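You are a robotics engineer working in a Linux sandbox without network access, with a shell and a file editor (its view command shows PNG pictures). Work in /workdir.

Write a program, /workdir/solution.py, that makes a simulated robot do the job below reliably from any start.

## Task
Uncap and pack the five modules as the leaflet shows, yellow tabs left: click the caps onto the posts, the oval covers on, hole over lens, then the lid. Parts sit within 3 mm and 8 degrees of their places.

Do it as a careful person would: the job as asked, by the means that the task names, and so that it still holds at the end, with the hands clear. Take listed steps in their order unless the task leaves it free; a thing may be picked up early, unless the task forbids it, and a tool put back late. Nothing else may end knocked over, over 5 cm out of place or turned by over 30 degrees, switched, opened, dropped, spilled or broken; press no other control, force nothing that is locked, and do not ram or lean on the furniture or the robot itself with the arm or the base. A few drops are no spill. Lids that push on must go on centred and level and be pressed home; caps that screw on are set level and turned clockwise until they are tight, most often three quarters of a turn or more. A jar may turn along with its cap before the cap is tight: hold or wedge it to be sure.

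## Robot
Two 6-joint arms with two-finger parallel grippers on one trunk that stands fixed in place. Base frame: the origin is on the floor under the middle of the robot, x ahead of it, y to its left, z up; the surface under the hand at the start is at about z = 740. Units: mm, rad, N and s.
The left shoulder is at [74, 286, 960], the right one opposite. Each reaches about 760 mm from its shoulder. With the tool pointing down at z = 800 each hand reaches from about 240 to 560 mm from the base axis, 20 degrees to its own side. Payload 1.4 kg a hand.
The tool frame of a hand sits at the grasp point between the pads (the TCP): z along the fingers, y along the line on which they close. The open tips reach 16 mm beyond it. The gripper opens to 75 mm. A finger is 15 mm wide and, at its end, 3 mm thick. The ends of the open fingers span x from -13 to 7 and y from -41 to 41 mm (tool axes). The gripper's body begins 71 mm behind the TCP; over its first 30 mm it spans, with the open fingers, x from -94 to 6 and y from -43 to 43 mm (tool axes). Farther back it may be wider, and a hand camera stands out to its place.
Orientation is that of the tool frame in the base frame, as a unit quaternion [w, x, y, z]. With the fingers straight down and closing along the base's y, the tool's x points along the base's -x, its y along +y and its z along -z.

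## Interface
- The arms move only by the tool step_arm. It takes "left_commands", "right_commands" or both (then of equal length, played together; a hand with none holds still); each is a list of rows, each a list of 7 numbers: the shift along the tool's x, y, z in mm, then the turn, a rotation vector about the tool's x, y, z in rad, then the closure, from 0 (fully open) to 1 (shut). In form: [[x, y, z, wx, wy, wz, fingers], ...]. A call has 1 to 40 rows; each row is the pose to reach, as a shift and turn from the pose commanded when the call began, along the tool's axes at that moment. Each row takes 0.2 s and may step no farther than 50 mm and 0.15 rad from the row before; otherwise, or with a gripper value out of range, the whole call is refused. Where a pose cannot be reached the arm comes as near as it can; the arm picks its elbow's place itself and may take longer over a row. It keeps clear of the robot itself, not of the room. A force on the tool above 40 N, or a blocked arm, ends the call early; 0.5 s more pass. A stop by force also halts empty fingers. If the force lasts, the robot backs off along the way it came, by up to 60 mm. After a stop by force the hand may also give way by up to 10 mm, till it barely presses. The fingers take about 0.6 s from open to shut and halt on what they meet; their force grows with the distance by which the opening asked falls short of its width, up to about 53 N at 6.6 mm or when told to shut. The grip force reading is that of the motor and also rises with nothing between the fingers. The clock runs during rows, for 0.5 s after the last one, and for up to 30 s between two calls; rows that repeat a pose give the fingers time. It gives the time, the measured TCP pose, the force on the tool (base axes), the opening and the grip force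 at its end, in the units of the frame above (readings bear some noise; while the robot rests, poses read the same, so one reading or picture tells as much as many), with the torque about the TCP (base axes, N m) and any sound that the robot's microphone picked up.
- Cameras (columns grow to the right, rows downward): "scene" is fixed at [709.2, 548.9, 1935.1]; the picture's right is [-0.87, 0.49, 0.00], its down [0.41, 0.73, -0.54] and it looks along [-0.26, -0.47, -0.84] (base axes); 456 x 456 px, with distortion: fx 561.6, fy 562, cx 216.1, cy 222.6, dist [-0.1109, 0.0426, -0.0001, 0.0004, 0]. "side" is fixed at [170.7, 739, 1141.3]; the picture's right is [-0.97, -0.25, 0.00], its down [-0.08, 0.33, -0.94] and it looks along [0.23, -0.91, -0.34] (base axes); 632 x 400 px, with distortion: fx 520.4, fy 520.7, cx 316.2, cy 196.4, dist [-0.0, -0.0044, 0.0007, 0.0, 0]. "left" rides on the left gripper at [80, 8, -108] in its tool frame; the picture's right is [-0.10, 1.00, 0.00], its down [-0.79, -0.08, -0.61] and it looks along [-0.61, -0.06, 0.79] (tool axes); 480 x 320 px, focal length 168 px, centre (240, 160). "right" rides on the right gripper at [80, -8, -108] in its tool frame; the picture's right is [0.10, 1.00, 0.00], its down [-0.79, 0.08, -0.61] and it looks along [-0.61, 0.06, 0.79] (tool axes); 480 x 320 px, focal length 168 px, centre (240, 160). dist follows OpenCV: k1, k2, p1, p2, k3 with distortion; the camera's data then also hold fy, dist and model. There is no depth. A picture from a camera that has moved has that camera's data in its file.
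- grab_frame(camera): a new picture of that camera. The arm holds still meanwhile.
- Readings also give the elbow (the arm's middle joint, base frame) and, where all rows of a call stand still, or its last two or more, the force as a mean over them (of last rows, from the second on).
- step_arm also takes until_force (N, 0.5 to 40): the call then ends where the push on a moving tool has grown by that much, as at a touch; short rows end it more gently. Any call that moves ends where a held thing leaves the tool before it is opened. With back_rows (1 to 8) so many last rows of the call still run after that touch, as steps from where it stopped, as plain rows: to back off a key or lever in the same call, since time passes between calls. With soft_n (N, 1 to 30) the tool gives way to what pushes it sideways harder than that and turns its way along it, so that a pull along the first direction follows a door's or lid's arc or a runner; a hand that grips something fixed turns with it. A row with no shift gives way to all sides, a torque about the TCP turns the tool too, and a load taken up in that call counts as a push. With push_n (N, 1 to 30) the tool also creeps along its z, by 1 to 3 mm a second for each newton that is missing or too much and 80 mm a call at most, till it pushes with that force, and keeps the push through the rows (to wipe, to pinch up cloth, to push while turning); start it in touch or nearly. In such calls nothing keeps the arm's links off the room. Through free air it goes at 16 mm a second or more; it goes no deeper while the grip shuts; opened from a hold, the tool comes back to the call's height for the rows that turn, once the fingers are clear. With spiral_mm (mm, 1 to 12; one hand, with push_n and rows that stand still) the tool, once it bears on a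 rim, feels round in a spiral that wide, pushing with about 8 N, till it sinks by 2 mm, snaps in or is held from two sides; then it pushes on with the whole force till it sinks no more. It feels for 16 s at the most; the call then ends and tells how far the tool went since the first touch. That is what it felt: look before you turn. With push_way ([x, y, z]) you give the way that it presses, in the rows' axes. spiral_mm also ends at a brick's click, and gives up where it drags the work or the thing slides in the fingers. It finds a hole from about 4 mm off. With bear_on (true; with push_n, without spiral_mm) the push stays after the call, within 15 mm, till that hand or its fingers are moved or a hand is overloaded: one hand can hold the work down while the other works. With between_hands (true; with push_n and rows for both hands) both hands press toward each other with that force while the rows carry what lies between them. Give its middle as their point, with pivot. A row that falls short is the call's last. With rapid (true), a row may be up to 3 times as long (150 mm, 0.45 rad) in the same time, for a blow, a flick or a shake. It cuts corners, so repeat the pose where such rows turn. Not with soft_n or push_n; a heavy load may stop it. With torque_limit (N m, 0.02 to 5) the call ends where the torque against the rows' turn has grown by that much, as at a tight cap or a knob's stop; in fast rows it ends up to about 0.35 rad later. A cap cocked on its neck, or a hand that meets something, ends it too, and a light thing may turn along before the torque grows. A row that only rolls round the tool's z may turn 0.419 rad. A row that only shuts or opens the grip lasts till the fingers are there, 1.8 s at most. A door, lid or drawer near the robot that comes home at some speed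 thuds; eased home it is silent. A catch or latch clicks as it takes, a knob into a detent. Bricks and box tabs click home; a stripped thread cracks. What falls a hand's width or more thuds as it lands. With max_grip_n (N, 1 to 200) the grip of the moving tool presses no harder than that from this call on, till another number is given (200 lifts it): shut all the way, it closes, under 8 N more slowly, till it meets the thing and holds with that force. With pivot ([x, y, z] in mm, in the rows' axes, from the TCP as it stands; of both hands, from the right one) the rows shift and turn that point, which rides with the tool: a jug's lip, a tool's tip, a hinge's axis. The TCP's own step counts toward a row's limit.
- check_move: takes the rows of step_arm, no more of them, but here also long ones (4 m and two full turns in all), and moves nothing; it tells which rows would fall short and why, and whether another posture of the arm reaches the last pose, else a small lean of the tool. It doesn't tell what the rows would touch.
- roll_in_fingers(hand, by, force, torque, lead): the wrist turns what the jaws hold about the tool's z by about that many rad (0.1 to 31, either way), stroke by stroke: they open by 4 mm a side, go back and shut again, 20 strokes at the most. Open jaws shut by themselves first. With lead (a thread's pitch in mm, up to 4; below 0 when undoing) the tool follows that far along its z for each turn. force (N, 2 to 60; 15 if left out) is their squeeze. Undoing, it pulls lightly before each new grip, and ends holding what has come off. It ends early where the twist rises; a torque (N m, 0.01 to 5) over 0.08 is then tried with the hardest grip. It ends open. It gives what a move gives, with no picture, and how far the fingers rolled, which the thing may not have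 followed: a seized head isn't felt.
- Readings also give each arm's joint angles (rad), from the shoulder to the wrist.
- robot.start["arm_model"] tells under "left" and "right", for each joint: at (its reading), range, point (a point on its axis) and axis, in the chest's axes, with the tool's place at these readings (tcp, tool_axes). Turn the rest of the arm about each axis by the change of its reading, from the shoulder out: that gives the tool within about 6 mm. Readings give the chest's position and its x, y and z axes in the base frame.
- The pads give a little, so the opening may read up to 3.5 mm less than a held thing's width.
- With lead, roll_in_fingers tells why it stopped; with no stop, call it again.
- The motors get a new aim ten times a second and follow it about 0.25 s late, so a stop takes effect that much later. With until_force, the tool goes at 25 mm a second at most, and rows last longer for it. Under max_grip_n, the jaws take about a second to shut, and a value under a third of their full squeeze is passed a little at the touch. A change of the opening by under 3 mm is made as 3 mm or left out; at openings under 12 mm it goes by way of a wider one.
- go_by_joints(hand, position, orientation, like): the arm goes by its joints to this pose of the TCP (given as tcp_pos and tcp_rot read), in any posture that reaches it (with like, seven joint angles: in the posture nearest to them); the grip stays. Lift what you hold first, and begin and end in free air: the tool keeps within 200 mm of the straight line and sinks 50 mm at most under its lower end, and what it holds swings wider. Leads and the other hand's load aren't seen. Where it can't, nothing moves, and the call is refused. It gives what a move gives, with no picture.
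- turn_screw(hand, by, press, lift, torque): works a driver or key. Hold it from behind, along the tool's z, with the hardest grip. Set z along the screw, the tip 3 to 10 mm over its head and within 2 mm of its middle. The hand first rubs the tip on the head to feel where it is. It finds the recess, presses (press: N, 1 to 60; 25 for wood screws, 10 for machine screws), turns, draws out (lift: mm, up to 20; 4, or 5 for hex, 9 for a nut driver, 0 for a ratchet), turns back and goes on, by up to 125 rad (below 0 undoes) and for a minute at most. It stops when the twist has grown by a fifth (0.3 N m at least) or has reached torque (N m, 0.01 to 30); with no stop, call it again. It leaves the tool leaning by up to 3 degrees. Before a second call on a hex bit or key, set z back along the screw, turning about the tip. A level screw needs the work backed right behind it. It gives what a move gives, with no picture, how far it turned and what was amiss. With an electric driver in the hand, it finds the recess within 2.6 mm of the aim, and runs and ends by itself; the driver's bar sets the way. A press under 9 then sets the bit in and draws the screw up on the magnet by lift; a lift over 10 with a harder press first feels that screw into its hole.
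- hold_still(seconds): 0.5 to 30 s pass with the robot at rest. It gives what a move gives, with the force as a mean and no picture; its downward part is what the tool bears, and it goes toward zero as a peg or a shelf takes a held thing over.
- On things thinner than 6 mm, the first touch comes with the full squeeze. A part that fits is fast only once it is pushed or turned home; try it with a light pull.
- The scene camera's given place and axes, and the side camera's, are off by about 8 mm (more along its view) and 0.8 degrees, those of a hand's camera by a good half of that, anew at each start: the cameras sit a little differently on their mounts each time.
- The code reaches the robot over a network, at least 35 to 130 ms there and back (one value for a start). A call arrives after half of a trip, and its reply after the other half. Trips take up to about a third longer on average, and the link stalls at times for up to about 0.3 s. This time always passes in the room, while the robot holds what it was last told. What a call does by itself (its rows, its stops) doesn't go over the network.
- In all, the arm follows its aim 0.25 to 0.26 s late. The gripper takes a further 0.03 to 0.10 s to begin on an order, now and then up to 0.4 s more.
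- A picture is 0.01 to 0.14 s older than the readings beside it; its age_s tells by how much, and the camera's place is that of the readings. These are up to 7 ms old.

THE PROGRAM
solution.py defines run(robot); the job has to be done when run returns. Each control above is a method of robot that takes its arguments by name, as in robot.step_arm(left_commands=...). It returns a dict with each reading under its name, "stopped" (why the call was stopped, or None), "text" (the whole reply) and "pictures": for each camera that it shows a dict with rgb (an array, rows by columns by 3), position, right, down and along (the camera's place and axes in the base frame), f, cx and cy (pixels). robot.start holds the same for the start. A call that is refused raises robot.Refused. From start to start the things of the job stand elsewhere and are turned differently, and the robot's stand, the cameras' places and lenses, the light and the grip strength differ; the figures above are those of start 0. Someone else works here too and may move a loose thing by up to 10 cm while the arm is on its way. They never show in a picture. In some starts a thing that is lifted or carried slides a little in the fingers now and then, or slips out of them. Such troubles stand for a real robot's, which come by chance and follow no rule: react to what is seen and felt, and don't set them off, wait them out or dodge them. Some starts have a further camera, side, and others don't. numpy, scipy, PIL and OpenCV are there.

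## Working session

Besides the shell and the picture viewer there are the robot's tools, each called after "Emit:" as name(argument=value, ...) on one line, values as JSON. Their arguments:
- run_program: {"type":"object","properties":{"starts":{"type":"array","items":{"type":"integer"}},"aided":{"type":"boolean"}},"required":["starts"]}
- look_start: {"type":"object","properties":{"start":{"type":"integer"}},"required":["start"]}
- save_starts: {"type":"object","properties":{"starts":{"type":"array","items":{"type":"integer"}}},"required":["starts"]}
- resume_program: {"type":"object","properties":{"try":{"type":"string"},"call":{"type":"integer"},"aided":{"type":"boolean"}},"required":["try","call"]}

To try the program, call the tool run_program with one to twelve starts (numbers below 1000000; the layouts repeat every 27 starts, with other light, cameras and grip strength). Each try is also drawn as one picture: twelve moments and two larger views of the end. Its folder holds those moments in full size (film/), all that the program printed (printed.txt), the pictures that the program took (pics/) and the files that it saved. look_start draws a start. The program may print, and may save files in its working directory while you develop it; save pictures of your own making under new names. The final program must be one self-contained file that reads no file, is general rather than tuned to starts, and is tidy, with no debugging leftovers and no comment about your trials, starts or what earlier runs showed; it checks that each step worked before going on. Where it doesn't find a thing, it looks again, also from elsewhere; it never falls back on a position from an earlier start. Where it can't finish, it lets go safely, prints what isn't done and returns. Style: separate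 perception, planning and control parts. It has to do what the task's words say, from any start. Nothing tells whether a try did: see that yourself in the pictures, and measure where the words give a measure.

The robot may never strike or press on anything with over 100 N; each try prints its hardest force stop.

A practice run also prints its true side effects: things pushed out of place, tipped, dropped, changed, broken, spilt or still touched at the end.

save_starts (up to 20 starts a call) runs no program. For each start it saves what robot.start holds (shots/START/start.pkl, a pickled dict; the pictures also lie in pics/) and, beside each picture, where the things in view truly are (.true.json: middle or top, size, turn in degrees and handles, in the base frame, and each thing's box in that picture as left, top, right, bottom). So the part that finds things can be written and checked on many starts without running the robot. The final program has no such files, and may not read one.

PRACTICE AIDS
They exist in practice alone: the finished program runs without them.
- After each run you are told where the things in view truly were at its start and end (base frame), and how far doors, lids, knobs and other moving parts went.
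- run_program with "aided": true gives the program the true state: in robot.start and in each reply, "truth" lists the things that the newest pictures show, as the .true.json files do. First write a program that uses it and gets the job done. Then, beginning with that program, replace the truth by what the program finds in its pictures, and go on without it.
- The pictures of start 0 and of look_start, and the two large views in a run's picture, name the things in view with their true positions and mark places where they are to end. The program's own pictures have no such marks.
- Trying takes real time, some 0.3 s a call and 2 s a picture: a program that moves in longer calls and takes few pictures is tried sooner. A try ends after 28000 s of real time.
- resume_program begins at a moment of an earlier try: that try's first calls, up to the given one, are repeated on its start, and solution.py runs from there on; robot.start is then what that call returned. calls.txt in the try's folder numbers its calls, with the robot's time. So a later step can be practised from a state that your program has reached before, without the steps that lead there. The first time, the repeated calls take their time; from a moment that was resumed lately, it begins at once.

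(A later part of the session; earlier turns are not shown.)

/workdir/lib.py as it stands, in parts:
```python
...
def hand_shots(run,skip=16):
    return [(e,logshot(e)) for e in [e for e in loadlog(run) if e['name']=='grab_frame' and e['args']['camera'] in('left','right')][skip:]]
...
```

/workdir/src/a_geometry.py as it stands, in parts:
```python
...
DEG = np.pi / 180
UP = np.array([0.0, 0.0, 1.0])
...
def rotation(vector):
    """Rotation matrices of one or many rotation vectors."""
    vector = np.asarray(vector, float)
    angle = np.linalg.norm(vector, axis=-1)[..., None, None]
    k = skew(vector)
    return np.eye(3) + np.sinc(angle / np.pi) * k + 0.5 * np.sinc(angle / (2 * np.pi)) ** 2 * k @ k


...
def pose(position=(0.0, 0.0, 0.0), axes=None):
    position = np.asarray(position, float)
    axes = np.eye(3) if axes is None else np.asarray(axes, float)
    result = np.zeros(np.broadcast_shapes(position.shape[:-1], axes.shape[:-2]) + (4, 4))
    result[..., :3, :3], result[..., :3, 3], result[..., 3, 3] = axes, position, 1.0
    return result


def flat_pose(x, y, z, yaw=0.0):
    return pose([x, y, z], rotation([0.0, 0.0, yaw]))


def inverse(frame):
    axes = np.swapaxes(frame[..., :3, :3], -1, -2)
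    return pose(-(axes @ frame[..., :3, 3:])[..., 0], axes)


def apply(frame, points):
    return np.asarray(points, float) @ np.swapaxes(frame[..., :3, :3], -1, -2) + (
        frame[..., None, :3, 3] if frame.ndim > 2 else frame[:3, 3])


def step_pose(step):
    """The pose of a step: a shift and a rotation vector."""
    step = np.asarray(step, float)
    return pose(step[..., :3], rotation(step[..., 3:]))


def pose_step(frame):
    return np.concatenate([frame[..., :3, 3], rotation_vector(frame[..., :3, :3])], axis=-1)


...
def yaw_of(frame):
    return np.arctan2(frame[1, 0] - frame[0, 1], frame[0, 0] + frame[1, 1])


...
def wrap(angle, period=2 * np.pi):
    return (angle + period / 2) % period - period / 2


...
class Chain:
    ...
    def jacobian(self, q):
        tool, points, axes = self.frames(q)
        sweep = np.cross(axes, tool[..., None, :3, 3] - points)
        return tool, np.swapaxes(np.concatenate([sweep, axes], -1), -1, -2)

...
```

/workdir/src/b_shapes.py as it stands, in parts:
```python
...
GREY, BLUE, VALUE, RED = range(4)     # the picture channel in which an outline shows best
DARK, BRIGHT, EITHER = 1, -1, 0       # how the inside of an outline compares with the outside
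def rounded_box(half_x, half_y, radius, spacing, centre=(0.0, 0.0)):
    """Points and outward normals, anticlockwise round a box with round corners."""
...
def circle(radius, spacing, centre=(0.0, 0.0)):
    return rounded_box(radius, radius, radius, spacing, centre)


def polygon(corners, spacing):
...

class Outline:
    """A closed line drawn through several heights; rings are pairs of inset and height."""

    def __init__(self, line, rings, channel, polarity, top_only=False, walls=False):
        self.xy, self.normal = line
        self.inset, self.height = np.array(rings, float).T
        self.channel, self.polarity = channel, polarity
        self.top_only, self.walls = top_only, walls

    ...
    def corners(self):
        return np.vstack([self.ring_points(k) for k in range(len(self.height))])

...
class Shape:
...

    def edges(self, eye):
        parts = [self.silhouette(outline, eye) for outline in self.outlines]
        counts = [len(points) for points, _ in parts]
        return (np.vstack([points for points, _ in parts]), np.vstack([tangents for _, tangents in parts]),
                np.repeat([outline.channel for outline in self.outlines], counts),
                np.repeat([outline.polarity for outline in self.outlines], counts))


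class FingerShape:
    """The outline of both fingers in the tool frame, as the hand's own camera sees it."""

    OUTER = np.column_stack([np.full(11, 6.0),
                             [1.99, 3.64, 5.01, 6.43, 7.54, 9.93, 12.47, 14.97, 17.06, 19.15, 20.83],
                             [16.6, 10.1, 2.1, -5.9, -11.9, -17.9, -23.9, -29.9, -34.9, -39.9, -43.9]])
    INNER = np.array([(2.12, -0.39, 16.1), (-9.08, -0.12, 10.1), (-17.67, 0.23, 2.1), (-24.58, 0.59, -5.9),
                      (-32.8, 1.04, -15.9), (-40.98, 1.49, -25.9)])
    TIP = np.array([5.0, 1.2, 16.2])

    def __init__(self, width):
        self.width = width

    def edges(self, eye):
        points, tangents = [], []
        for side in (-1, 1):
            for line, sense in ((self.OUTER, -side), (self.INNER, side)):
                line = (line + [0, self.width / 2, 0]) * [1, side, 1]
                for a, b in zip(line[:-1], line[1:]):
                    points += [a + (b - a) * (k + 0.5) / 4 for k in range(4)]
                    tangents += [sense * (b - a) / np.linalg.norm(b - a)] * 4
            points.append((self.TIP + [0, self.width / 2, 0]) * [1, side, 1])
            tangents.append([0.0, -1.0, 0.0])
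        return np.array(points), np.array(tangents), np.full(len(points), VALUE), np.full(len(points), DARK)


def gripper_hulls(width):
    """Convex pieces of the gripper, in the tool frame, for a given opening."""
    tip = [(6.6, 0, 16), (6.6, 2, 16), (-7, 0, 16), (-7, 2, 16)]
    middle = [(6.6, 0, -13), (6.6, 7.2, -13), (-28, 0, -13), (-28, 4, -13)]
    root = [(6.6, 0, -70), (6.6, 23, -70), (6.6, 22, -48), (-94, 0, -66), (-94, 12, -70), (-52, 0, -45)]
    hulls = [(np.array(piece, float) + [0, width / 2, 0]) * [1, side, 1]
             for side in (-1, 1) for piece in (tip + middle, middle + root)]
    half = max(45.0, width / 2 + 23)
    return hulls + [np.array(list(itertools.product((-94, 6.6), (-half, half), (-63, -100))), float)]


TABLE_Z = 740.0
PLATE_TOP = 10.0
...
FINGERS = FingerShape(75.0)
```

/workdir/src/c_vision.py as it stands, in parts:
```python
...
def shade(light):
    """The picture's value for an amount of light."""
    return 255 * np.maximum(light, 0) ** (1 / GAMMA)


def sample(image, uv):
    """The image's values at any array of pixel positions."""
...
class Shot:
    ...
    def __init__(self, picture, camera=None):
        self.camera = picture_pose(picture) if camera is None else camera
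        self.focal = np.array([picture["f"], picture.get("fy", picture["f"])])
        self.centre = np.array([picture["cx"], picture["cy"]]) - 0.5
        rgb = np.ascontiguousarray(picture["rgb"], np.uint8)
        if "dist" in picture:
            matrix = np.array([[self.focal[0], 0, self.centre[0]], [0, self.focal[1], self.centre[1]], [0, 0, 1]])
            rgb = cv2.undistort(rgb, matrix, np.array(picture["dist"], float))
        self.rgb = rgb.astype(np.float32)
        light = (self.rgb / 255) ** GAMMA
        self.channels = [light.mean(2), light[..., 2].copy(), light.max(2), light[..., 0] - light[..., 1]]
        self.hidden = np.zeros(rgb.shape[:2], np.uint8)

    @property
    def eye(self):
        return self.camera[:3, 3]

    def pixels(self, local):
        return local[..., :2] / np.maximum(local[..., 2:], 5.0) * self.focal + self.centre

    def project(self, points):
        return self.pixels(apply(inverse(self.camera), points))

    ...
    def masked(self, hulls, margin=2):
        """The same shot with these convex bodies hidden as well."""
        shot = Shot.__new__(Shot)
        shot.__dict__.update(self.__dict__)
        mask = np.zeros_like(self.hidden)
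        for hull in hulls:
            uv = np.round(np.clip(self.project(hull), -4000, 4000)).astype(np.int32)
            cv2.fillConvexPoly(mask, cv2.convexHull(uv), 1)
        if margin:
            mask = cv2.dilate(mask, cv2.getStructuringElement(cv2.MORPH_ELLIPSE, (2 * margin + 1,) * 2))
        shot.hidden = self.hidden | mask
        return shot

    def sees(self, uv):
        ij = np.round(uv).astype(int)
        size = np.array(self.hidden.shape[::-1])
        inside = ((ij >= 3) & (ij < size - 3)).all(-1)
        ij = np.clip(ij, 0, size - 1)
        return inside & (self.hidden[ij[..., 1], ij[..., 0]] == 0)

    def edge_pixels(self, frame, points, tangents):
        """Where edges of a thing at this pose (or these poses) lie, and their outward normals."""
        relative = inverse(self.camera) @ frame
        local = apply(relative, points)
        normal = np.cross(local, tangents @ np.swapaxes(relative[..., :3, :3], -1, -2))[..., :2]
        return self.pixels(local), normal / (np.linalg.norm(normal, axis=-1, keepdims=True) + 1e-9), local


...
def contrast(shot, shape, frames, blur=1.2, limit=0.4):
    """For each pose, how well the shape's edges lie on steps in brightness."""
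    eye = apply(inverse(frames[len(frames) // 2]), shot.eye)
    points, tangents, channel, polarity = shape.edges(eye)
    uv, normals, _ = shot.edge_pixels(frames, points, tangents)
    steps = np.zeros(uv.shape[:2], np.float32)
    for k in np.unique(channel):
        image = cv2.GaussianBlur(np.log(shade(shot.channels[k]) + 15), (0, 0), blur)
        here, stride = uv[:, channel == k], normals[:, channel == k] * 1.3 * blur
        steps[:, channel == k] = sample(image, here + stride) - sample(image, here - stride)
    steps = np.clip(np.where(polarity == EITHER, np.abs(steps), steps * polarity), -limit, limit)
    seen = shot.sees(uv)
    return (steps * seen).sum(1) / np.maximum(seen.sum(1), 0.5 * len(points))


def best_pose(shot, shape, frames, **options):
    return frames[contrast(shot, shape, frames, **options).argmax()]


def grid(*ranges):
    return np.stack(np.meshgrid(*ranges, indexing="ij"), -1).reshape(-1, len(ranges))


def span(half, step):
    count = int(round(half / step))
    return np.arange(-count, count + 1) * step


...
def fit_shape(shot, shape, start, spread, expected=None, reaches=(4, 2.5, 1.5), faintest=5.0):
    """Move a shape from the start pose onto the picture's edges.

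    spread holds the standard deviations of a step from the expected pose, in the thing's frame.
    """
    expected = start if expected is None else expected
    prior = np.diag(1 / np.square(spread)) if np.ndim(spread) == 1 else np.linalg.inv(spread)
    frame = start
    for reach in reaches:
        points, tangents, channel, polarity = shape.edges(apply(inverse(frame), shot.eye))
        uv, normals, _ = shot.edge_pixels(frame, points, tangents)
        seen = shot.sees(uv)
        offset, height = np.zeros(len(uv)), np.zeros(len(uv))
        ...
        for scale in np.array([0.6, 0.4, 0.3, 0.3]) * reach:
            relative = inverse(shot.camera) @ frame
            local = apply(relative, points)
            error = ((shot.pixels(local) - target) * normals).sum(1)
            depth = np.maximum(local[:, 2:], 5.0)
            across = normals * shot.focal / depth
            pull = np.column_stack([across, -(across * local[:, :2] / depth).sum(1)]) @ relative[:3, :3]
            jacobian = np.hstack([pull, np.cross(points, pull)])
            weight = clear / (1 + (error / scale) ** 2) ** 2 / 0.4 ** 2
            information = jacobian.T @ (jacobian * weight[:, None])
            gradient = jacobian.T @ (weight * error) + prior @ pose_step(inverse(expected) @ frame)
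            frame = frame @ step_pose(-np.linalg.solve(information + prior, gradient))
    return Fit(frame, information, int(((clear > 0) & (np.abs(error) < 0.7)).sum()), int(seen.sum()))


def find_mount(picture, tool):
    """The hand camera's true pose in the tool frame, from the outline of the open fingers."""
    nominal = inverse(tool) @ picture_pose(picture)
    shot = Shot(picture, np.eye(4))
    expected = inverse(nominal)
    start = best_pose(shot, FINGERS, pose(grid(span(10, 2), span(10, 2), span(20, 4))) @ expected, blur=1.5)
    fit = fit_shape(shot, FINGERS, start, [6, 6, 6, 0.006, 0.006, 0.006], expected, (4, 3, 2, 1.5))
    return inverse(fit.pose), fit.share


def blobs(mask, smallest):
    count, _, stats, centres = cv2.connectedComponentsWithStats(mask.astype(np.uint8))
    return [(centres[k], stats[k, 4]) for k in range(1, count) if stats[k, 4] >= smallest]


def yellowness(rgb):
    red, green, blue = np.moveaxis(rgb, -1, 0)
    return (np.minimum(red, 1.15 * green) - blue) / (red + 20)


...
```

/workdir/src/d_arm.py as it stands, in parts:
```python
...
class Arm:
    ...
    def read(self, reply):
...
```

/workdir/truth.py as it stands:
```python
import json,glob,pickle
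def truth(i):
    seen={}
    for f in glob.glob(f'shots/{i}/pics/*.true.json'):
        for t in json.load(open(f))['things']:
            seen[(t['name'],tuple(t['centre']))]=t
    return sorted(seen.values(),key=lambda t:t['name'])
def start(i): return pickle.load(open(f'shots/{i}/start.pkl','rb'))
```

```bash
cd /workdir && mkdir -p old && cp -r src old/src_v1 && cp lib.py old/ && python3 - <<'E'
s=open('src/b_shapes.py').read()
head=s[:s.index('class Outline:')]
finger=s[s.index('class FingerShape:'):s.index('def gripper_hulls')]
hulls=s[s.index('def gripper_hulls'):s.index('TABLE_Z = 740.0')]
new=head+'''def stack(line, rings):
    """The points of a closed line at several heights; rings are pairs of inset and height."""
    xy, normals = line
    return np.array([np.column_stack([xy - inset * normals, np.full(len(xy), height)]) for inset, height in rings])


def box_corners(low, high):
    return np.array(list(itertools.product(*zip(low, high))), float)


class Part:
    """Anything that shows edges: edges(eye) gives their points, tangents, channels and polarities."""

    channel, polarity = VALUE, DARK

    def edges(self, eye):
        points, tangents = self.outline(eye)
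        return points, tangents, np.full(len(points), self.channel), np.full(len(points), self.polarity)


class Rim(Part):
    """The outline of a low prism, seen from above; with far_side, only that of its top."""

    def __init__(self, line, low, high, channel, polarity, far_side=False):
        (self.xy, self.normal), self.low, self.high = line, low, high
        self.channel, self.polarity, self.far_side = channel, polarity, far_side
        self.corners = stack(line, [(0, low), (0, high)]).reshape(-1, 3)

    def outline(self, eye):
        far = ((self.xy - eye[:2]) * self.normal).sum(1) > 0
        points = np.column_stack([self.xy, np.where(far, self.high, self.low)])
        keep = far | (not self.far_side)
        return points[keep], np.cross(UP, np.column_stack([self.normal, 0 * far]))[keep]


class Mark(Rim):
    """A flat outline, which shows only on the side that it faces."""

    def __init__(self, line, height, channel, polarity, facing=1):
        super().__init__(line, height, height, channel, polarity)
        self.facing = facing

    def outline(self, eye):
        points, tangents = super().outline(eye)
        keep = self.facing * (eye[2] - self.high) > 0.25 * np.linalg.norm(points - eye, axis=1)
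        return points[keep], self.facing * tangents[keep]


class Solid(Part):
    """A convex body; its outline is the hull of its corners as seen from the eye."""

    def __init__(self, corners, count=44, channel=VALUE, polarity=DARK):
        self.corners, self.count = np.reshape(corners, (-1, 3)), count
        self.channel, self.polarity = channel, polarity

    def flatten(self, eye, points):
        ahead = self.corners.mean(0) - eye
        right = np.cross(ahead, [0.31, 0.53, 0.79])
        axes = np.array([right, np.cross(right, ahead), ahead])
        local = (points - eye) @ (axes / np.linalg.norm(axes, axis=1, keepdims=True)).T
        return (np.linalg.norm(ahead) * local[:, :2] / np.maximum(local[:, 2:], 5.0)).astype(np.float32)

    def outline(self, eye):
        flat = self.flatten(eye, self.corners)
        order = cv2.convexHull(flat, returnPoints=False)[:, 0]
        order = np.r_[order, order[0]]
        way = np.r_[0, np.cumsum(np.linalg.norm(np.diff(flat[order], axis=0), axis=1))]
        places = np.interp((np.arange(self.count) + 0.5) / self.count * way[-1], way, np.arange(len(way)))
        a, b = self.corners[order[places.astype(int)]], self.corners[order[places.astype(int) + 1]]
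        return a + (b - a) * (places % 1)[:, None], (b - a) / np.linalg.norm(b - a, axis=1, keepdims=True)

    def overlaps(self, eye, points, margin=0.8):
        hull = cv2.convexHull(self.flatten(eye, self.corners))
        return np.array([cv2.pointPolygonTest(hull, (float(x), float(y)), True) > -margin
                         for x, y in self.flatten(eye, points)], bool)


class Shape:
    """Parts that belong together; of several solids, only the common outline counts."""

    def __init__(self, *parts):
        self.parts = parts
        self.corners = np.vstack([part.corners for part in parts])

    def edges(self, eye):
        solids = [part for part in self.parts if isinstance(part, Solid)]
        found = []
        for part in self.parts:
            edges = part.edges(eye)
            for other in solids if part in solids else ():
                if other is not part:
                    free = ~other.overlaps(eye, edges[0])
                    edges = [values[free] for values in edges]
            found.append(edges)
        return [np.concatenate(values) for values in zip(*found)]


class Placed:
    """A shape at a pose within another frame."""

    def __init__(self, shape, frame):
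        self.shape, self.frame = shape, frame
        self.corners = apply(frame, shape.corners)

    def edges(self, eye):
        points, tangents, channel, polarity = self.shape.edges(apply(inverse(self.frame), eye))
        return apply(self.frame, points), tangents @ self.frame[:3, :3].T, channel, polarity


'''+finger.replace('class FingerShape:','class Fingers(Part):').replace('def edges(self, eye):','def outline(self, eye):').replace(', np.full(len(points), VALUE), np.full(len(points), DARK)','')+hulls.replace("np.array(list(itertools.product((-94, 6.6), (-half, half), (-63, -100))), float)","box_corners((-94, -half, -100), (6.6, half, -63))")+'''class Block:
    """An upright box with round corners, as an obstacle."""

    def __init__(self, frame, half_x, half_y, height, radius=0.0):
        self.centre = frame @ pose([0, 0, height / 2])
        self.half, self.radius = np.array([half_x, half_y, height / 2]), radius

    def distance(self, points):
        beyond = np.abs((points - self.centre[:3, 3]) @ self.centre[:3, :3]) - self.half
        flat = beyond[..., :2] + self.radius
        sideways = np.linalg.norm(np.maximum(flat, 0), axis=-1) + np.minimum(flat.max(-1), 0) - self.radius
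        upward = beyond[..., 2]
        return np.hypot(np.maximum(sideways, 0), np.maximum(upward, 0)) + np.minimum(np.maximum(sideways, upward), 0)


class Kind:
    """A sort of thing: how it looks, how big it is, and where and how hard it is gripped."""

    def __init__(self, name, shape, size, height, period, low, squeeze, waist=None, steepest=46):
        self.name, self.shape, self.height = name, shape, height
        self.size = size                # half length, half width and corner radius of its footprint
        self.waist = waist or size      # the same where the pads take it
        self.period = period            # the turn after which it looks the same, 0 if it is round
        self.low = low                  # the height of the finger tips' lowest corner
        self.squeeze = squeeze
        self.steepest = steepest * DEG  # how far the fingers may lean
        self.long = size[0] > 50

    def width(self, closing):
        """Its width between pads that close along this direction."""
        half_x, half_y, radius = self.waist
        return 2 * (np.abs(closing[..., :2]) @ [half_x - radius, half_y - radius] + radius)


TABLE_Z = 740.0
TURN = 2 * np.pi
UPSIDE_DOWN = pose(axes=rotation([0, np.pi, 0]))

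PLATE_TOP, POST_PITCH, POCKET_PITCH = 10.0, 45.0, 33.6
NEST = flat_pose(-75.0, 0, PLATE_TOP, np.pi / 2)
POSTS = [pose([0, POST_PITCH * k, PLATE_TOP]) for k in range(-2, 3)]
POST_HEIGHT, CAP_ON_POST, CAP_ON_MODULE = 17.9, 11.7, 11.0
POCKET_FLOOR, COVER_ON_MODULE, LID_ON_BLISTER = 2.0, 11.5, 9.0
BRACKET_CORNERS = np.array([(-22.5, 71), (-17.62, 71), (-17.62, 85.02), (17.62, 85.02),
                            (17.62, 71), (22.5, 71), (22.5, 89.9), (-22.5, 89.9)])
BRACKETS = Shape(*[Rim(polygon(side * BRACKET_CORNERS + NEST[:2, 3], 5.0), PLATE_TOP, PLATE_TOP + 5, GREY, DARK)
                   for side in (-1, 1)])
PLATE_RIM = Rim(rounded_box(67.64, 118.62, 0, 12.0, (-41.25, 0)), 0, PLATE_TOP, GREY, BRIGHT, far_side=True)
POST = Solid(stack(circle(12.62, 1.6), [(4.1, 17.85), (1.88, 15.6), (0, 9.1), (0, 0)]), 30, BLUE)
BARE_PLATE = Shape(PLATE_RIM, BRACKETS, *[Placed(POST, frame) for frame in POSTS])

CAP_BODY = stack(circle(12.29, 1.6), [(2.54, 10.6), (0.23, 6.4), (0, 5.0), (0, 0)])
CAP_DISC = Mark(circle(6.79, 2.0), 10.6, GREY, BRIGHT)
MODULE_BASE = stack(circle(12.5, 1.6), [(1.1, 10.5), (0, 7.8), (0, 0)])
MODULE_HEAD = Solid(stack(rounded_box(6.66, 10.3, 6.66, 1.6), [(0, 19.75), (0, 9)]))
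CONTACTS = Mark(rounded_box(6.4, 3.7, 0, 1.6), 0, RED, BRIGHT, facing=-1)
TAB = np.array([-12.8, 0, 4.0])
COVER_BODY = Solid(stack(rounded_box(8.55, 12.55, 8.55, 1.6), [(1.0, 10.3), (0, 8.8), (0, 0)]))
COVER_RING = Mark(circle(4.41, 1.4, (0, -1.45)), 10.3, GREY, BRIGHT)
FLANGE = Mark(rounded_box(89.3, 21.95, 0, 6.0), 12, GREY, BRIGHT)
POCKETS = [flat_pose(POCKET_PITCH * k, 0, POCKET_FLOOR, np.pi) for k in range(-2, 3)]
POCKET_RIMS = [Mark(rounded_box(14.8, 14.8, 8.2, 4.0, frame[:2, 3]), 12, GREY, DARK) for frame in POCKETS]

ROUND = (12.4, 12.4, 12.4)
CAP = Kind("cap", Shape(Solid(CAP_BODY), CAP_DISC), ROUND, 10.6, 0, 1.0, 35, steepest=31)
CAPPED = Kind("capped module",
              Shape(Solid([CAP_BODY[0] + CAP_ON_MODULE * UP, CAP_BODY[1] + CAP_ON_MODULE * UP, MODULE_BASE[-1]]),
                    Placed(CAP_DISC, pose(CAP_ON_MODULE * UP))), ROUND, 21.6, 0, 11.5, 35, steepest=31)
MODULE = Kind("module", Shape(Solid(MODULE_BASE), MODULE_HEAD), ROUND, 19.75, TURN, 12.0, 20, waist=(6.66, 10.3, 6.66))
COVER = Kind("cover", Shape(COVER_BODY, COVER_RING), (8.55, 12.55, 8.55), 10.3, TURN, 2.0, 25)
OVERTURNED_COVER = Kind("overturned cover", Placed(COVER.shape, pose([0, 0, 10.3]) @ UPSIDE_DOWN),
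                        COVER.size, 10.3, np.pi, 4.0, 20)
BLISTER = Kind("blister", Shape(FLANGE, *POCKET_RIMS), (89.3, 21.95, 0.0), 12.0, np.pi, 5.5, 15, steepest=36)
LID = Kind("lid", Mark(rounded_box(91.2, 23.6, 0, 4.0), 16, GREY, BRIGHT), (91.2, 23.6, 0.0), 16.0, np.pi, 5.0, 20,
           steepest=36)

TRAY_SIZES, TRAY_RIM, TRAY_FLOOR, TRAY_HEIGHT = [(119.5, 109.5), (119.5, 69.5)], 10.5, 8.0, 13.0
LEAFLET_HALF, LEAFLET_SLANT = 211.5, 303.0
LEAFLET_FACE = pose(axes=rotation([0, -60 * DEG, 0])) @ pose([LEAFLET_SLANT / 2, 0, 0])
LEAFLET = Placed(Mark(rounded_box(LEAFLET_SLANT / 2, LEAFLET_HALF, 0, 18.0), 0, GREY, BRIGHT), LEAFLET_FACE)
'''
open('src/b_shapes.py','w').write(new)

s=open('src/c_vision.py').read()
s=s.replace('''    start = best_pose(shot, FINGERS, pose(grid(span(10, 2), span(10, 2), span(20, 4))) @ expected, blur=1.5)
    fit = fit_shape(shot, FINGERS, start,''','''    fingers = Fingers(75.0)
    start = best_pose(shot, fingers, pose(grid(span(10, 2), span(10, 2), span(20, 4))) @ expected, blur=1.5)
    fit = fit_shape(shot, fingers, start,''')
s=s.replace('''        self.hidden = np.zeros(rgb.shape[:2], np.uint8)
''','''        self.hidden = np.zeros(rgb.shape[:2], np.uint8)
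        self.blurred = {}

    def smooth(self, channel, blur):
        if (channel, blur) not in self.blurred:
            self.blurred[channel, blur] = cv2.GaussianBlur(np.log(shade(self.channels[channel]) + 15), (0, 0), blur)
        return self.blurred[channel, blur]
''')
s=s.replace("        image = cv2.GaussianBlur(np.log(shade(shot.channels[k]) + 15), (0, 0), blur)\n","        image = shot.smooth(k, blur)\n")
s=s.replace('''            uv = np.round(np.clip(self.project(hull), -4000, 4000)).astype(np.int32)
            cv2.fillConvexPoly(mask, cv2.convexHull(uv), 1)
''','''            local = apply(inverse(self.camera), hull)
            if local[:, 2].max() > 5:
                uv = np.round(np.clip(self.pixels(local), -4000, 4000)).astype(np.int32)
                cv2.fillConvexPoly(mask, cv2.convexHull(uv), 1)
''')
s=s.replace('''    def edge_pixels(self''','''    def share_seen(self, shape, frame):
        points = shape.edges(apply(inverse(frame), self.eye))[0]
        return self.sees(self.project(apply(frame, points))).sum() / max(len(points), 1)

    def edge_pixels(self''')
s=s.replace('''        return local[..., :2] / np.maximum(local[..., 2:], 5.0) * self.focal + self.centre
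''','''        return local[..., :2] / np.maximum(local[..., 2:], 0.1) * self.focal + self.centre
''')
s=s.replace("np.maximum(seen.sum(1), 0.5 * len(points))","np.maximum(seen.sum(1), 0.5 * len(points) + 1)")
s=s.replace('''def grid(*ranges):''','''def search_near(shots, shape, frame, reach, turns=(0.0,), step=1.0, **options):
    """The best contrast of a shape that is shifted and turned on its floor, and its pose there."""
    shifts, found = pose(grid(span(reach, step), span(reach, step), [0])), []
    for turn in turns:
        frames = frame @ shifts @ flat_pose(0, 0, 0, turn)
        scores = np.mean([contrast(shot, shape, frames, **options) for shot in shots], axis=0)
        found.append((scores.max(), frames[scores.argmax()]))
    return max(found, key=lambda pair: pair[0])


def grid(*ranges):''')
a=s.index('            weight = clear / (1'); b=s.index('            frame = frame @ step_pose(-np')
s=s[:a]+'''            weight = clear / (1 + (error / scale) ** 2) ** 2 / 0.4 ** 2
            bloom = weight * polarity / np.sqrt(weight @ polarity ** 2 + 0.15 ** -2)
            weighted = jacobian.T * weight - np.outer(jacobian.T @ bloom, bloom)
            information = weighted @ jacobian
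            gradient = weighted @ error + prior @ pose_step(inverse(expected) @ frame)
'''+s[b:]
s=s.replace('''    spread holds the standard deviations of a step from the expected pose, in the thing's frame.
''','''    spread holds the standard deviations, or the covariance, of a step from the expected pose, in
    the thing's frame. A slight bloom of all bright areas over the dark ones is allowed for.
''')
s+='''

class Map:
    """A grid on a level plane, onto which shots are laid."""

    CELL = 2.0

    def __init__(self, low, high, height):
        xs, ys = (np.arange(a, b, self.CELL) for a, b in zip(low, high))
        self.points = grid(xs, ys, [height]).reshape(len(xs), len(ys), 3)

    def lay(self, shot, image):
        """The image's values on the grid, and where the shot has a fair view of it."""
        uv = shot.project(self.points)
        rays = shot.eye - self.points
        return sample(image, uv), shot.sees(uv) & (rays[..., 2] > 0.4 * np.linalg.norm(rays, axis=-1))

    def slopes(self, shots, channel, faint):
        """The direction of the sharp steps in brightness that the shots agree on."""
        total, count = 0.0, 0.5
        for shot in shots:
            image, seen = self.lay(shot, shot.smooth(channel, 0.5))
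            image = cv2.GaussianBlur(image, (0, 0), 1.2)
            slope = np.stack(np.gradient(image), -1)
            broad = np.linalg.norm(cv2.GaussianBlur(slope, (0, 0), 4.0), axis=-1, keepdims=True)
            seen = cv2.erode(seen.astype(np.uint8), np.ones((5, 5)))[..., None]
            total = total + seen * slope / (np.linalg.norm(slope, axis=-1, keepdims=True) + broad + faint)
            count = count + seen
        return (total / count).astype(np.float32)

    def match(self, shots, half, channel, faint):
        """The best place for a bright rectangle, and how well its long sides and its ends show."""
        slopes = self.slopes(shots, channel, faint)
        xy, normals = rounded_box(*half, 0, self.CELL)
        ends = np.abs(normals[:, 0]) > 0.5
        weights = np.where(ends, 0.4 / ends.sum(), 0.6 / (~ends).sum())
        size, found = int(np.hypot(*half) / self.CELL) + 2, []
        for yaw in np.arange(0, np.pi, 1.5 * DEG):
            turn = rotation(yaw * UP)[:2, :2]
            kernel = np.zeros((2 * size + 1, 2 * size + 1, 2), np.float32)
            cells = np.round(xy @ turn.T / self.CELL).astype(int) + size
            np.add.at(kernel, tuple(cells.T), -weights[:, None] * normals @ turn.T)
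            score = sum(cv2.filter2D(slopes[..., k], -1, kernel[..., k], borderType=cv2.BORDER_CONSTANT) for k in (0, 1))
            x, y, _ = self.points.reshape(-1, 3)[score.argmax()]
            found.append((float(score.max()), x, y, yaw))
        score, x, y, yaw = max(found)
        return score, flat_pose(x, y, TABLE_Z, yaw)

    def dark_spots(self, shot):
        """The middles of dark patches of the size of a module or a cover."""
        image, seen = self.lay(shot, shade(shot.channels[VALUE]))
        around = cv2.medianBlur(np.clip(image, 0, 255).astype(np.uint8), 41)
        dark = cv2.morphologyEx((image < 0.68 * around).astype(np.uint8), cv2.MORPH_CLOSE, np.ones((3, 3)))
        dark = cv2.morphologyEx(dark * seen, cv2.MORPH_OPEN, np.ones((3, 3)))
        return [self.points[int(round(row)), int(round(column))] for (column, row), area in blobs(dark, 25) if area < 420]


def tab_evidence(shot, frame):
    """Above zero if a module's yellow tab is where the pose has it, below zero if it is opposite."""
    evidence = 0.0
    for sense in (1, -1):
        points = apply(frame, (TAB + grid(span(1, 1), span(2, 1), span(2, 1))) * [sense, sense, 1])
        ray = shot.eye - points.mean(0)
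        uv = shot.project(points)
        if -sense * frame[:3, 0] @ ray > -0.05 * np.linalg.norm(ray) and shot.sees(uv).mean() > 0.7:
            evidence += sense * np.clip(np.percentile(yellowness(sample(shot.rgb, uv)), 80) - 0.22, -0.1, 0.3)
    return evidence
'''
open('src/c_vision.py','w').write(s)
E
git mv 2>/dev/null; mv src/d_arm.py src/f_arm.py
cat > src/d_scene.py <<'E'


# ======================================================================================
# Perception: what is where
# ======================================================================================

LOOSE = np.array([5.0, 5.0, 2.0, 0.008, 0.008, 0.2])       # the doubt about a thing that lies somewhere
SEATED = np.array([1.5, 1.5, 1.5, 0.02, 0.02, 0.1])        # and about one that was just put in its place
SMALL_KINDS = (CAPPED, MODULE, COVER, OVERTURNED_COVER, CAP)
BENCH = ((150.0, -600.0), (780.0, 580.0))


class Thing:
    """A part of the job, with its pose and the covariance of that pose."""

    def __init__(self, kind, frame):
        self.kind, self.pose, self.seat = kind, frame, None
        self.tab = 0.0
        self.doubt(LOOSE)

    def doubt(self, spread):
        self.covariance = np.diag(np.square(spread)) if np.ndim(spread) == 1 else spread

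    @property
    def place(self):
        return self.pose[:3, 3]

    @property
    def level(self):
        return flat_pose(*self.place, yaw_of(self.pose))

    @property
    def hull(self):
        return apply(self.pose, self.kind.shape.corners)

    @property
    def block(self):
        return Block(self.pose, *self.kind.size[:2], self.kind.height, self.kind.size[2])

    def refine(self, shot, reach=0.0, turns=(0.0,), shape=None, enough=0.6):
        """Take in one more shot; false if the thing does not show where it should."""
        shape = shape or self.kind.shape
        start = self.pose
        if reach:
            start = search_near([shot], shape, start, reach, turns, limit=0.1 if self.kind is LID else 0.4)[1]
        expected = self.pose @ flat_pose(0, 0, 0, yaw_of(inverse(self.pose) @ start))
        spin = np.kron(np.eye(2), expected[:3, :3].T @ self.pose[:3, :3])
        covariance = spin @ self.covariance @ spin.T + np.diag(np.square([0.35, 0.35, 0.35, 1e-3, 1e-3, 4e-3]))
        fit = fit_shape(shot, shape, start, covariance, expected, (3, 2, 1.5), 2.5 if self.kind is LID else 5.0)
        if fit.share < enough or fit.matched < 12:
            return False
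        if not self.kind.period:
            fit.pose = fit.pose @ flat_pose(0, 0, 0, -yaw_of(inverse(expected) @ fit.pose))
        self.pose = fit.pose
        self.covariance = np.linalg.inv(np.linalg.inv(covariance) + fit.information)
        return True

    def find_tab(self, shot):
        """Turn a module's pose round if its tab shows on the other side."""
        self.tab += tab_evidence(shot, self.pose)
        if self.tab < 0:
            self.pose, self.tab = self.pose @ flat_pose(0, 0, 0, np.pi), -self.tab
            spin = np.diag([-1, -1, 1, -1, -1, 1])
            self.covariance = spin @ self.covariance @ spin


class Scene:
    """The fixtures and the things on the bench."""

    def __init__(self, plate):
        self.plate, self.things, self.trays = plate, [], []
        self.leaflet = None

    def loose(self, *kinds):
        return [thing for thing in self.things if thing.kind in kinds and thing.seat is None]

    def seated(self, kind, seat=0):
        return next((thing for thing in self.things if thing.kind is kind and thing.seat == seat), None)

    # ---- obstacles

    def floors(self):
        """The level surfaces above the table on which a thing may stand."""
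        return ([Block(frame, *half, TRAY_FLOOR) for frame, half in self.trays]
                + [Block(self.plate @ pose([-41.25, 0, 0]), 68, 119, PLATE_TOP)])

    def floor_at(self, place):
        point = np.r_[place[:2], TABLE_Z + 1]
        for blister in self.loose(BLISTER):
            if blister.block.distance(point) < 0:
                return blister.place[2] + POCKET_FLOOR
        return TABLE_Z + max([2 * block.half[2] for block in self.floors() if block.distance(point) < 0], default=0)

    def blocks(self, without=()):
        """What stands above the floors."""
        blocks = [thing.block for thing in self.things if thing not in without]
        blocks += [Block(self.plate @ frame, 12.6, 12.6, POST_HEIGHT, 12.6) for frame in POSTS]
        for side in (-1, 1):
            blocks.append(Block(self.plate @ pose([-75, side * 80.5, PLATE_TOP]), 22.5, 9.5, 5))
            blocks.append(Block(self.plate @ pose([-41.25, side * 131, 0]), 13, 13, 7))
            for frame, (half_x, half_y) in self.trays:
                wall = TRAY_RIM / 2
                blocks.append(Block(frame @ pose([side * (half_x - wall), 0, 0]), wall, half_y, TRAY_HEIGHT))
                blocks.append(Block(frame @ pose([0, side * (half_y - wall), 0]), half_x, wall, TRAY_HEIGHT))
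        leaflet, half = (self.leaflet, LEAFLET_HALF) if self.leaflet is not None else (self.plate @ pose([70, 0, 0]), 330)
        blocks.append(Block(leaflet @ LEAFLET_FACE @ pose([0, 0, -12]), LEAFLET_SLANT / 2 + 6, half + 6, 18))
        blocks.append(Block(leaflet @ pose([90, 0, 0]), 88, half + 3, 4))
        return blocks

    # ---- what a camera should see

    def landmark(self):
        """The plate with what is fixed on it, as one shape, and the bodies that may hide it."""
        parts = [PLATE_RIM] + [Placed(POST, frame) for k, frame in enumerate(POSTS) if not self.seated(CAP, k)]
        parts += [Placed(Shape(Solid([CAP_BODY[0] + CAP_ON_POST * UP, CAP_BODY[1] + CAP_ON_POST * UP,
                                      stack(circle(12.62, 1.6), [(0, 0)])[0]], 30, BLUE),
                               Placed(CAP_DISC, pose(CAP_ON_POST * UP))), frame)
                  for k, frame in enumerate(POSTS) if self.seated(CAP, k)]
        blister = self.seated(BLISTER)
        if blister:
            rims = [rim for k, rim in enumerate(POCKET_RIMS) if not self.seated(MODULE, k)]
            parts.append(Placed(Shape(FLANGE, *rims), inverse(self.plate) @ blister.pose))
        else:
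            parts.append(BRACKETS)
        hulls = [self.cover_of(thing) for thing in self.things
                 if thing.seat is None or thing.kind not in (CAP, BLISTER)]
        return Shape(*parts), hulls

    def cover_of(self, thing):
        half_x, half_y, _ = thing.kind.size
        if thing.kind.long:
            return apply(thing.pose, box_corners((-half_x, -half_y, 0), (half_x, half_y, thing.kind.height)))
        return thing.hull

    def clutter(self, without):
        """The small bodies that could be mistaken for the outline of another."""
        return ([thing.hull for thing in self.things if not thing.kind.long and thing not in without]
                + [apply(self.plate @ frame, POST.corners) for frame in POSTS])

    def fixtures(self):
        hulls = [apply(self.plate, PLATE_RIM.corners)] + [apply(self.plate @ frame, POST.corners) for frame in POSTS]
        return hulls + ([apply(self.leaflet, LEAFLET.corners)] if self.leaflet is not None else [])

    # ---- finding things

    def find_leaflet(self, shots):
        steps = grid(np.arange(50, 260, 6.0), span(180, 12), [0], [0], [0], span(24 * DEG, 2 * DEG))
        frames = self.plate @ step_pose(steps)
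        scores = sum(contrast(shot, LEAFLET, frames, blur=3.0, limit=0.2) for shot in shots) / len(shots)
        if scores.max() > 0.03:
            self.leaflet = search_near(shots, LEAFLET, frames[scores.argmax()], 12, span(2 * DEG, DEG), 2.0, limit=0.2)[1]

    def find_trays(self, shots):
        self.trays, ground = [], Map(*BENCH, TABLE_Z + TRAY_HEIGHT)
        for half in TRAY_SIZES:
            known = [apply(frame, box_corners((-x, -y, 0), (x, y, TRAY_HEIGHT))) for frame, (x, y) in self.trays]
            score, frame = ground.match([shot.masked(self.fixtures() + known, 4) for shot in shots], half, RED, 0.05)
            if score > 0.25:
                rim = Rim(rounded_box(*half, 0, 8.0), 0, TRAY_HEIGHT, RED, BRIGHT)
                self.trays.append((search_near(shots, rim, frame, 5, span(1.5 * DEG, 0.5 * DEG))[1], half))

    def find_long(self, shots, kind):
        """Look for the blister or the lid anew."""
        self.things = [thing for thing in self.things if thing.kind is not kind]
        hulls = self.fixtures() + [self.cover_of(thing) for thing in self.things]
        hulls += [apply(frame, box_corners((-x, -y, 0), (x, y, TRAY_HEIGHT))) for frame, (x, y) in self.trays]
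        shots = [shot.masked(hulls, 1) for shot in shots]
        ground = Map((90, BENCH[0][1]), (640, 250), TABLE_Z + kind.height)
        score, frame = ground.match(shots, kind.size[:2], GREY, 0.15 if kind is BLISTER else 0.008)
        if score > 0.15:
            self.things.append(Thing(kind, frame))

    def find_small(self, shots, within=None):
        """Look for modules, caps and covers anew, everywhere or within a block."""
        stale = [thing for thing in self.loose(*SMALL_KINDS) if within is None or within.distance(thing.place) < 0]
        self.things = [thing for thing in self.things if thing not in stale]
        ground = Map(*BENCH, TABLE_Z + 14)
        hulls = [apply(self.leaflet, LEAFLET.corners)] if self.leaflet is not None else []
        tried = []
        for shot in shots[::-1]:
            for spot in ground.dark_spots(shot.masked(hulls + [apply(self.plate, BRACKETS.corners)])):
                known = [thing.place for thing in self.things if not thing.kind.long]
                if (within is None or within.distance(spot) < 0) and not any(
                        np.hypot(*(spot - other)[:2]) < gap for others, gap in ((known, 19), (tried, 5)) for other in others):
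                    tried.append(spot)
                    thing = self.identify([shot.masked(hulls) for shot in shots], spot)
                    if thing and all(np.hypot(*(thing.place - other)[:2]) > 15 for other in known):
                        self.things.append(thing)

    def identify(self, shots, spot):
        """The small thing that shows best near the spot, or None."""
        frame = flat_pose(*spot[:2], self.floor_at(spot))
        shots = sorted((shot for shot in shots if shot.share_seen(CAPPED.shape, frame) > 0.9),
                       key=lambda shot: np.linalg.norm(shot.eye - spot))[:3]
        found = []
        for kind in SMALL_KINDS:
            turns = np.arange(0, kind.period or 1e-3, 30 * DEG) if kind is not MODULE else np.arange(0, np.pi, 30 * DEG)
            fits = []
            for shot in shots:
                start = search_near([shot], kind.shape, frame, 12, turns, 1.5, blur=0.8)[1]
                start[2, 3] = self.floor_at(start[:3, 3])
                fit = fit_shape(shot, kind.shape, start, [3, 3, 1, 1e-3, 1e-3, 0.3], reaches=(2, 1.5))
                fits.append((contrast(shot, kind.shape, fit.pose[None], blur=0.6, limit=0.6)[0] * fit.share, fit))
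            if fits:
                found.append((np.mean([score for score, _ in fits]), kind, max(fits, key=lambda pair: pair[0])[1]))
        score, kind, fit = max(found, key=lambda entry: entry[0], default=(0, None, None))
        self.note = [(round(s, 2), k.name) for s, k, _ in found]
        return Thing(kind, fit.pose) if score > 0.2 and fit.share > 0.75 else None
E
cat > q1.py <<'E'
from lib import *
import time,sys
for i in map(int,sys.argv[1:]):
    H=hand_shots('018_start%d'%i,0); sc=Scene(H[-1][0]['plate']); S=[sh for e,sh in H]; t0=time.time()
    sc.find_leaflet(S[0:16:3]); t1=time.time(); sc.find_trays(S[16:27]); t2=time.time(); sc.find_long(S[16:27],BLISTER); sc.find_long(S[16:27],LID); t3=time.time()
    idf=sc.identify; notes=[]
    def spy(shots,spot):
        r=idf(shots,spot); notes.append((r,spot,sc.note)); return r
    sc.identify=spy; sc.find_small(S[16:27]); t4=time.time()
    print('start',i,'times',np.diff([t0,t1,t2,t3,t4]),'leaflet',(inverse(sc.plate)@sc.leaflet)[:2,3].round(),round(yaw_of(sc.leaflet)/DEG),'trays',[(f[:2,3].round(),round(yaw_of(f)/DEG)) for f,h in sc.trays])
    T=[t for t in truth(i) if 'cap' not in t['name']]
    for th in sc.things:
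        t=min(T,key=lambda t:np.hypot(*(th.place[:2]-t['centre'][:2]))); n=[x[2] for x in notes if x[0] is th]
        print('  ',th.kind.name[:9],th.place.round(),t['name'][:6],(th.place[:2]-t['centre'][:2]).round(),round(wrap(yaw_of(th.pose)-t['yaw']*DEG,th.kind.period or 1e-9)/DEG),[float(s) for s,k in n[0]] if n else '')
    print('   rejected',[(x[1][:2].tolist(),float(max(x[2],default=[0])[0])) for x in notes if x[0] is None])
E
python3 q1.py 1 2
```

```text
start 1 times [ 5.93  6.26  4.07 34.97] leaflet [100. -14.] 0 trays [(array([337., 153.]), 3), (array([ 472., -408.]), 89)]
   blister [ 354. -412.  740.] bliste [-1. -3.] 1 
   lid [ 264. -330.  740.] bliste [-91.  79.] 10 
   overturne [ 459. -273.  740.] oval f [-11.  -4.] 6 [0.09, 0.13, 0.36, 0.45, 0.12]
   overturne [ 492. -383.  748.] oval f [-4. -3.] 1 [0.14, 0.17, 0.58, 0.59, 0.17]
   module [398. 112. 748.] sample [1. 6.] -121 [0.3, 0.36, 0.17, 0.22, 0.17]
   overturne [ 431. -408.  748.] oval f [ 1. -4.] 1 [0.13, 0.24, 0.58, 0.59, 0.2]
   cover [ 444. -342.  748.] oval f [-5. -5.] -1 [0.09, 0.15, 0.59, 0.59, 0.19]
   capped mo [281. 101. 748.] sample [6. 4.] 0 [0.35, 0.31, 0.21, 0.25, 0.12]
   capped mo [272. 202. 748.] sample [-2. -2.] 0 [0.29, 0.2, 0.12, 0.23, 0.14]
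   capped mo [343. 161. 748.] sample [6. 6.] 0 [0.3, 0.26, 0.16, 0.19, 0.17]
   overturne [392. 206. 748.] sample [-4. -5.] -52 [0.26, 0.27, 0.14, 0.27, 0.17]
   rejected [([428.0, 22.0], 0.05), ([464.0, -132.0], 0.12), ([466.0, -88.0], 0.12), ([468.0, -46.0], 0.12), ([544.0, -282.0], 0.06), ([550.0, -334.0], 0.04), ([472.0, -254.0], 0.1), ([542.0, -312.0], 0.04), ([658.0, -408.0], 0.11), ([398.0, 196.0], 0.11), ([466.0, -176.0], 0.12), ([386.0, -254.0], 0.05), ([442.0, -256.0], 0.09), ([456.0, -226.0], 0.06), ([460.0, -182.0], 0.1), ([462.0, -142.0], 0.08), ([544.0, -320.0], 0.04), ([176.0, -448.0], 0.09), ([176.0, -314.0], 0.04), ([322.0, -460.0], 0.04), ([322.0, -408.0], 0.05), ([324.0, -362.0], 0.05), ([346.0, -238.0], 0.05), ([344.0, -162.0], 0.04), ([384.0, -464.0], 0.06), ([388.0, -334.0], 0.08), ([532.0, -280.0], 0.04), ([536.0, -316.0], -0.0), ([182.0, -360.0], 0.06), ([178.0, -214.0], 0.03), ([184.0, -288.0], 0.03), ([182.0, -264.0], 0.02), ([328.0, -426.0], 0.04), ([330.0, -342.0], 0.05), ([458.0, -208.0], 0.12), ([458.0, -170.0], 0.15), ([166.0, -80.0], 0.04), ([288.0, 32.0], 0.06), ([360.0, -196.0], 0.05), ([472.0, -204.0], 0.09), ([470.0, -162.0], 0.09), ([468.0, -118.0], 0.13), ([468.0, -30.0], 0.12), ([394.0, 18.0], 0.06), ([470.0, -244.0], 0.06), ([452.0, -314.0], 0.02), ([470.0, -14.0], 0.05), ([470.0, -144.0], 0.03), ([470.0, -98.0], 0.08), ([472.0, -58.0], 0.05), ([474.0, 18.0], 0.03), ([496.0, -352.0], 0.03), ([550.0, -276.0], 0.0), ([586.0, 90.0], 0.0), ([416.0, 280.0], 0.03), ([510.0, 568.0], 0.03), ([526.0, 548.0], 0.09), ([572.0, 98.0], 0.01), ([652.0, 20.0], 0.0), ([306.0, 276.0], 0.04), ([402.0, 280.0], 0.03), ([544.0, 552.0], 0.09), ([156.0, 104.0], 0.02), ([182.0, 158.0], 0.04), ([354.0, -296.0], 0.05), ([562.0, 458.0], 0.01)]
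start 2 times [ 7.21  9.02  4.71 29.55] leaflet [180.  48.] 1 trays [(array([480., 320.]), 2), (array([ 506., -355.]), 68)]
   blister [ 352. -276.  740.] bliste [-1. -2.] 0 
   lid [ 268. -282.  740.] bliste [-85.  -8.] 14 
   overturne [ 512. -184.  740.] oval f [ 3. -2.] 1 [0.09, 0.13, 0.52, 0.57, 0.2]
   overturne [ 541. -313.  748.] oval f [-5. -3.] 1 [0.07, 0.11, 0.59, 0.59, 0.19]
   overturne [ 453. -408.  748.] oval f [-1. -4.] 0 [0.13, 0.21, 0.57, 0.58, 0.22]
   overturne [ 490. -331.  748.] oval f [-4. -2.] -1 [0.1, 0.16, 0.59, 0.6, 0.18]
   cover [ 353. -343.  742.] oval f [ 1. -3.] 0 [0.13, 0.25, 0.46, 0.44, 0.17]
   capped mo [415. 264. 748.] sample [-1.  2.] 0 [0.28, 0.19, 0.11, 0.12, 0.14]
   module [477. 321. 748.] sample [-2.  2.] 33 [0.25, 0.26, 0.11, 0.13, 0.15]
   capped mo [539. 258. 746.] sample [  1. -11.] 0 [0.34, 0.3, 0.12, 0.2, 0.12]
   capped mo [540. 378. 748.] sample [1. 4.] 0 [0.25, 0.24, 0.18, 0.14, 0.15]
   capped mo [419. 371. 748.] sample [2. 2.] 0 [0.28, 0.27, 0.13, 0.2, 0.16]
   rejected [([462.0, -150.0], 0.05), ([464.0, -120.0], 0.07), ([468.0, -76.0], 0.15), ([468.0, -34.0], 0.12), ([466.0, 10.0], 0.16), ([464.0, 52.0], 0.07), ([640.0, -514.0], 0.08), ([422.0, 246.0], 0.16), ([472.0, 14.0], 0.15), ([470.0, 56.0], 0.09), ([538.0, 254.0], 0.21), ([678.0, -522.0], 0.08), ([758.0, -522.0], 0.06), ([430.0, -460.0], 0.04), ([202.0, -526.0], 0.18), ([176.0, -318.0], 0.05), ([324.0, -306.0], 0.04), ([410.0, -152.0], 0.07), ([486.0, -196.0], 0.07), ([172.0, -210.0], 0.03), ([184.0, -386.0], 0.06), ([184.0, 140.0], 0.04), ([186.0, -354.0], 0.06), ([328.0, -328.0], 0.07), ([326.0, -272.0], 0.05), ([326.0, -240.0], 0.04), ([514.0, -518.0], 0.08), ([566.0, -518.0], 0.08), ([604.0, -518.0], 0.09), ([652.0, -518.0], 0.07), ([680.0, -516.0], 0.08),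 ([166.0, -82.0], 0.06), ([330.0, -206.0], 0.05), ([464.0, -110.0], 0.1), ([464.0, -68.0], 0.16), ([464.0, -24.0], 0.16), ([358.0, -162.0], 0.03), ([450.0, 110.0], 0.05), ([454.0, -374.0], 0.02), ([466.0, -92.0], 0.05), ([470.0, -48.0], 0.05), ([472.0, -6.0], 0.09), ([470.0, 38.0], 0.13), ([492.0, -308.0], 0.03), ([504.0, -154.0], 0.02), ([542.0, -292.0], 0.03), ([462.0, 118.0], 0.05), ([410.0, 116.0], 0.05), ([458.0, 84.0], 0.08), ([174.0, 136.0], 0.04), ([180.0, -56.0], 0.03), ([184.0, -280.0], 0.03), ([344.0, -168.0], 0.03), ([462.0, 32.0], 0.1)]
```

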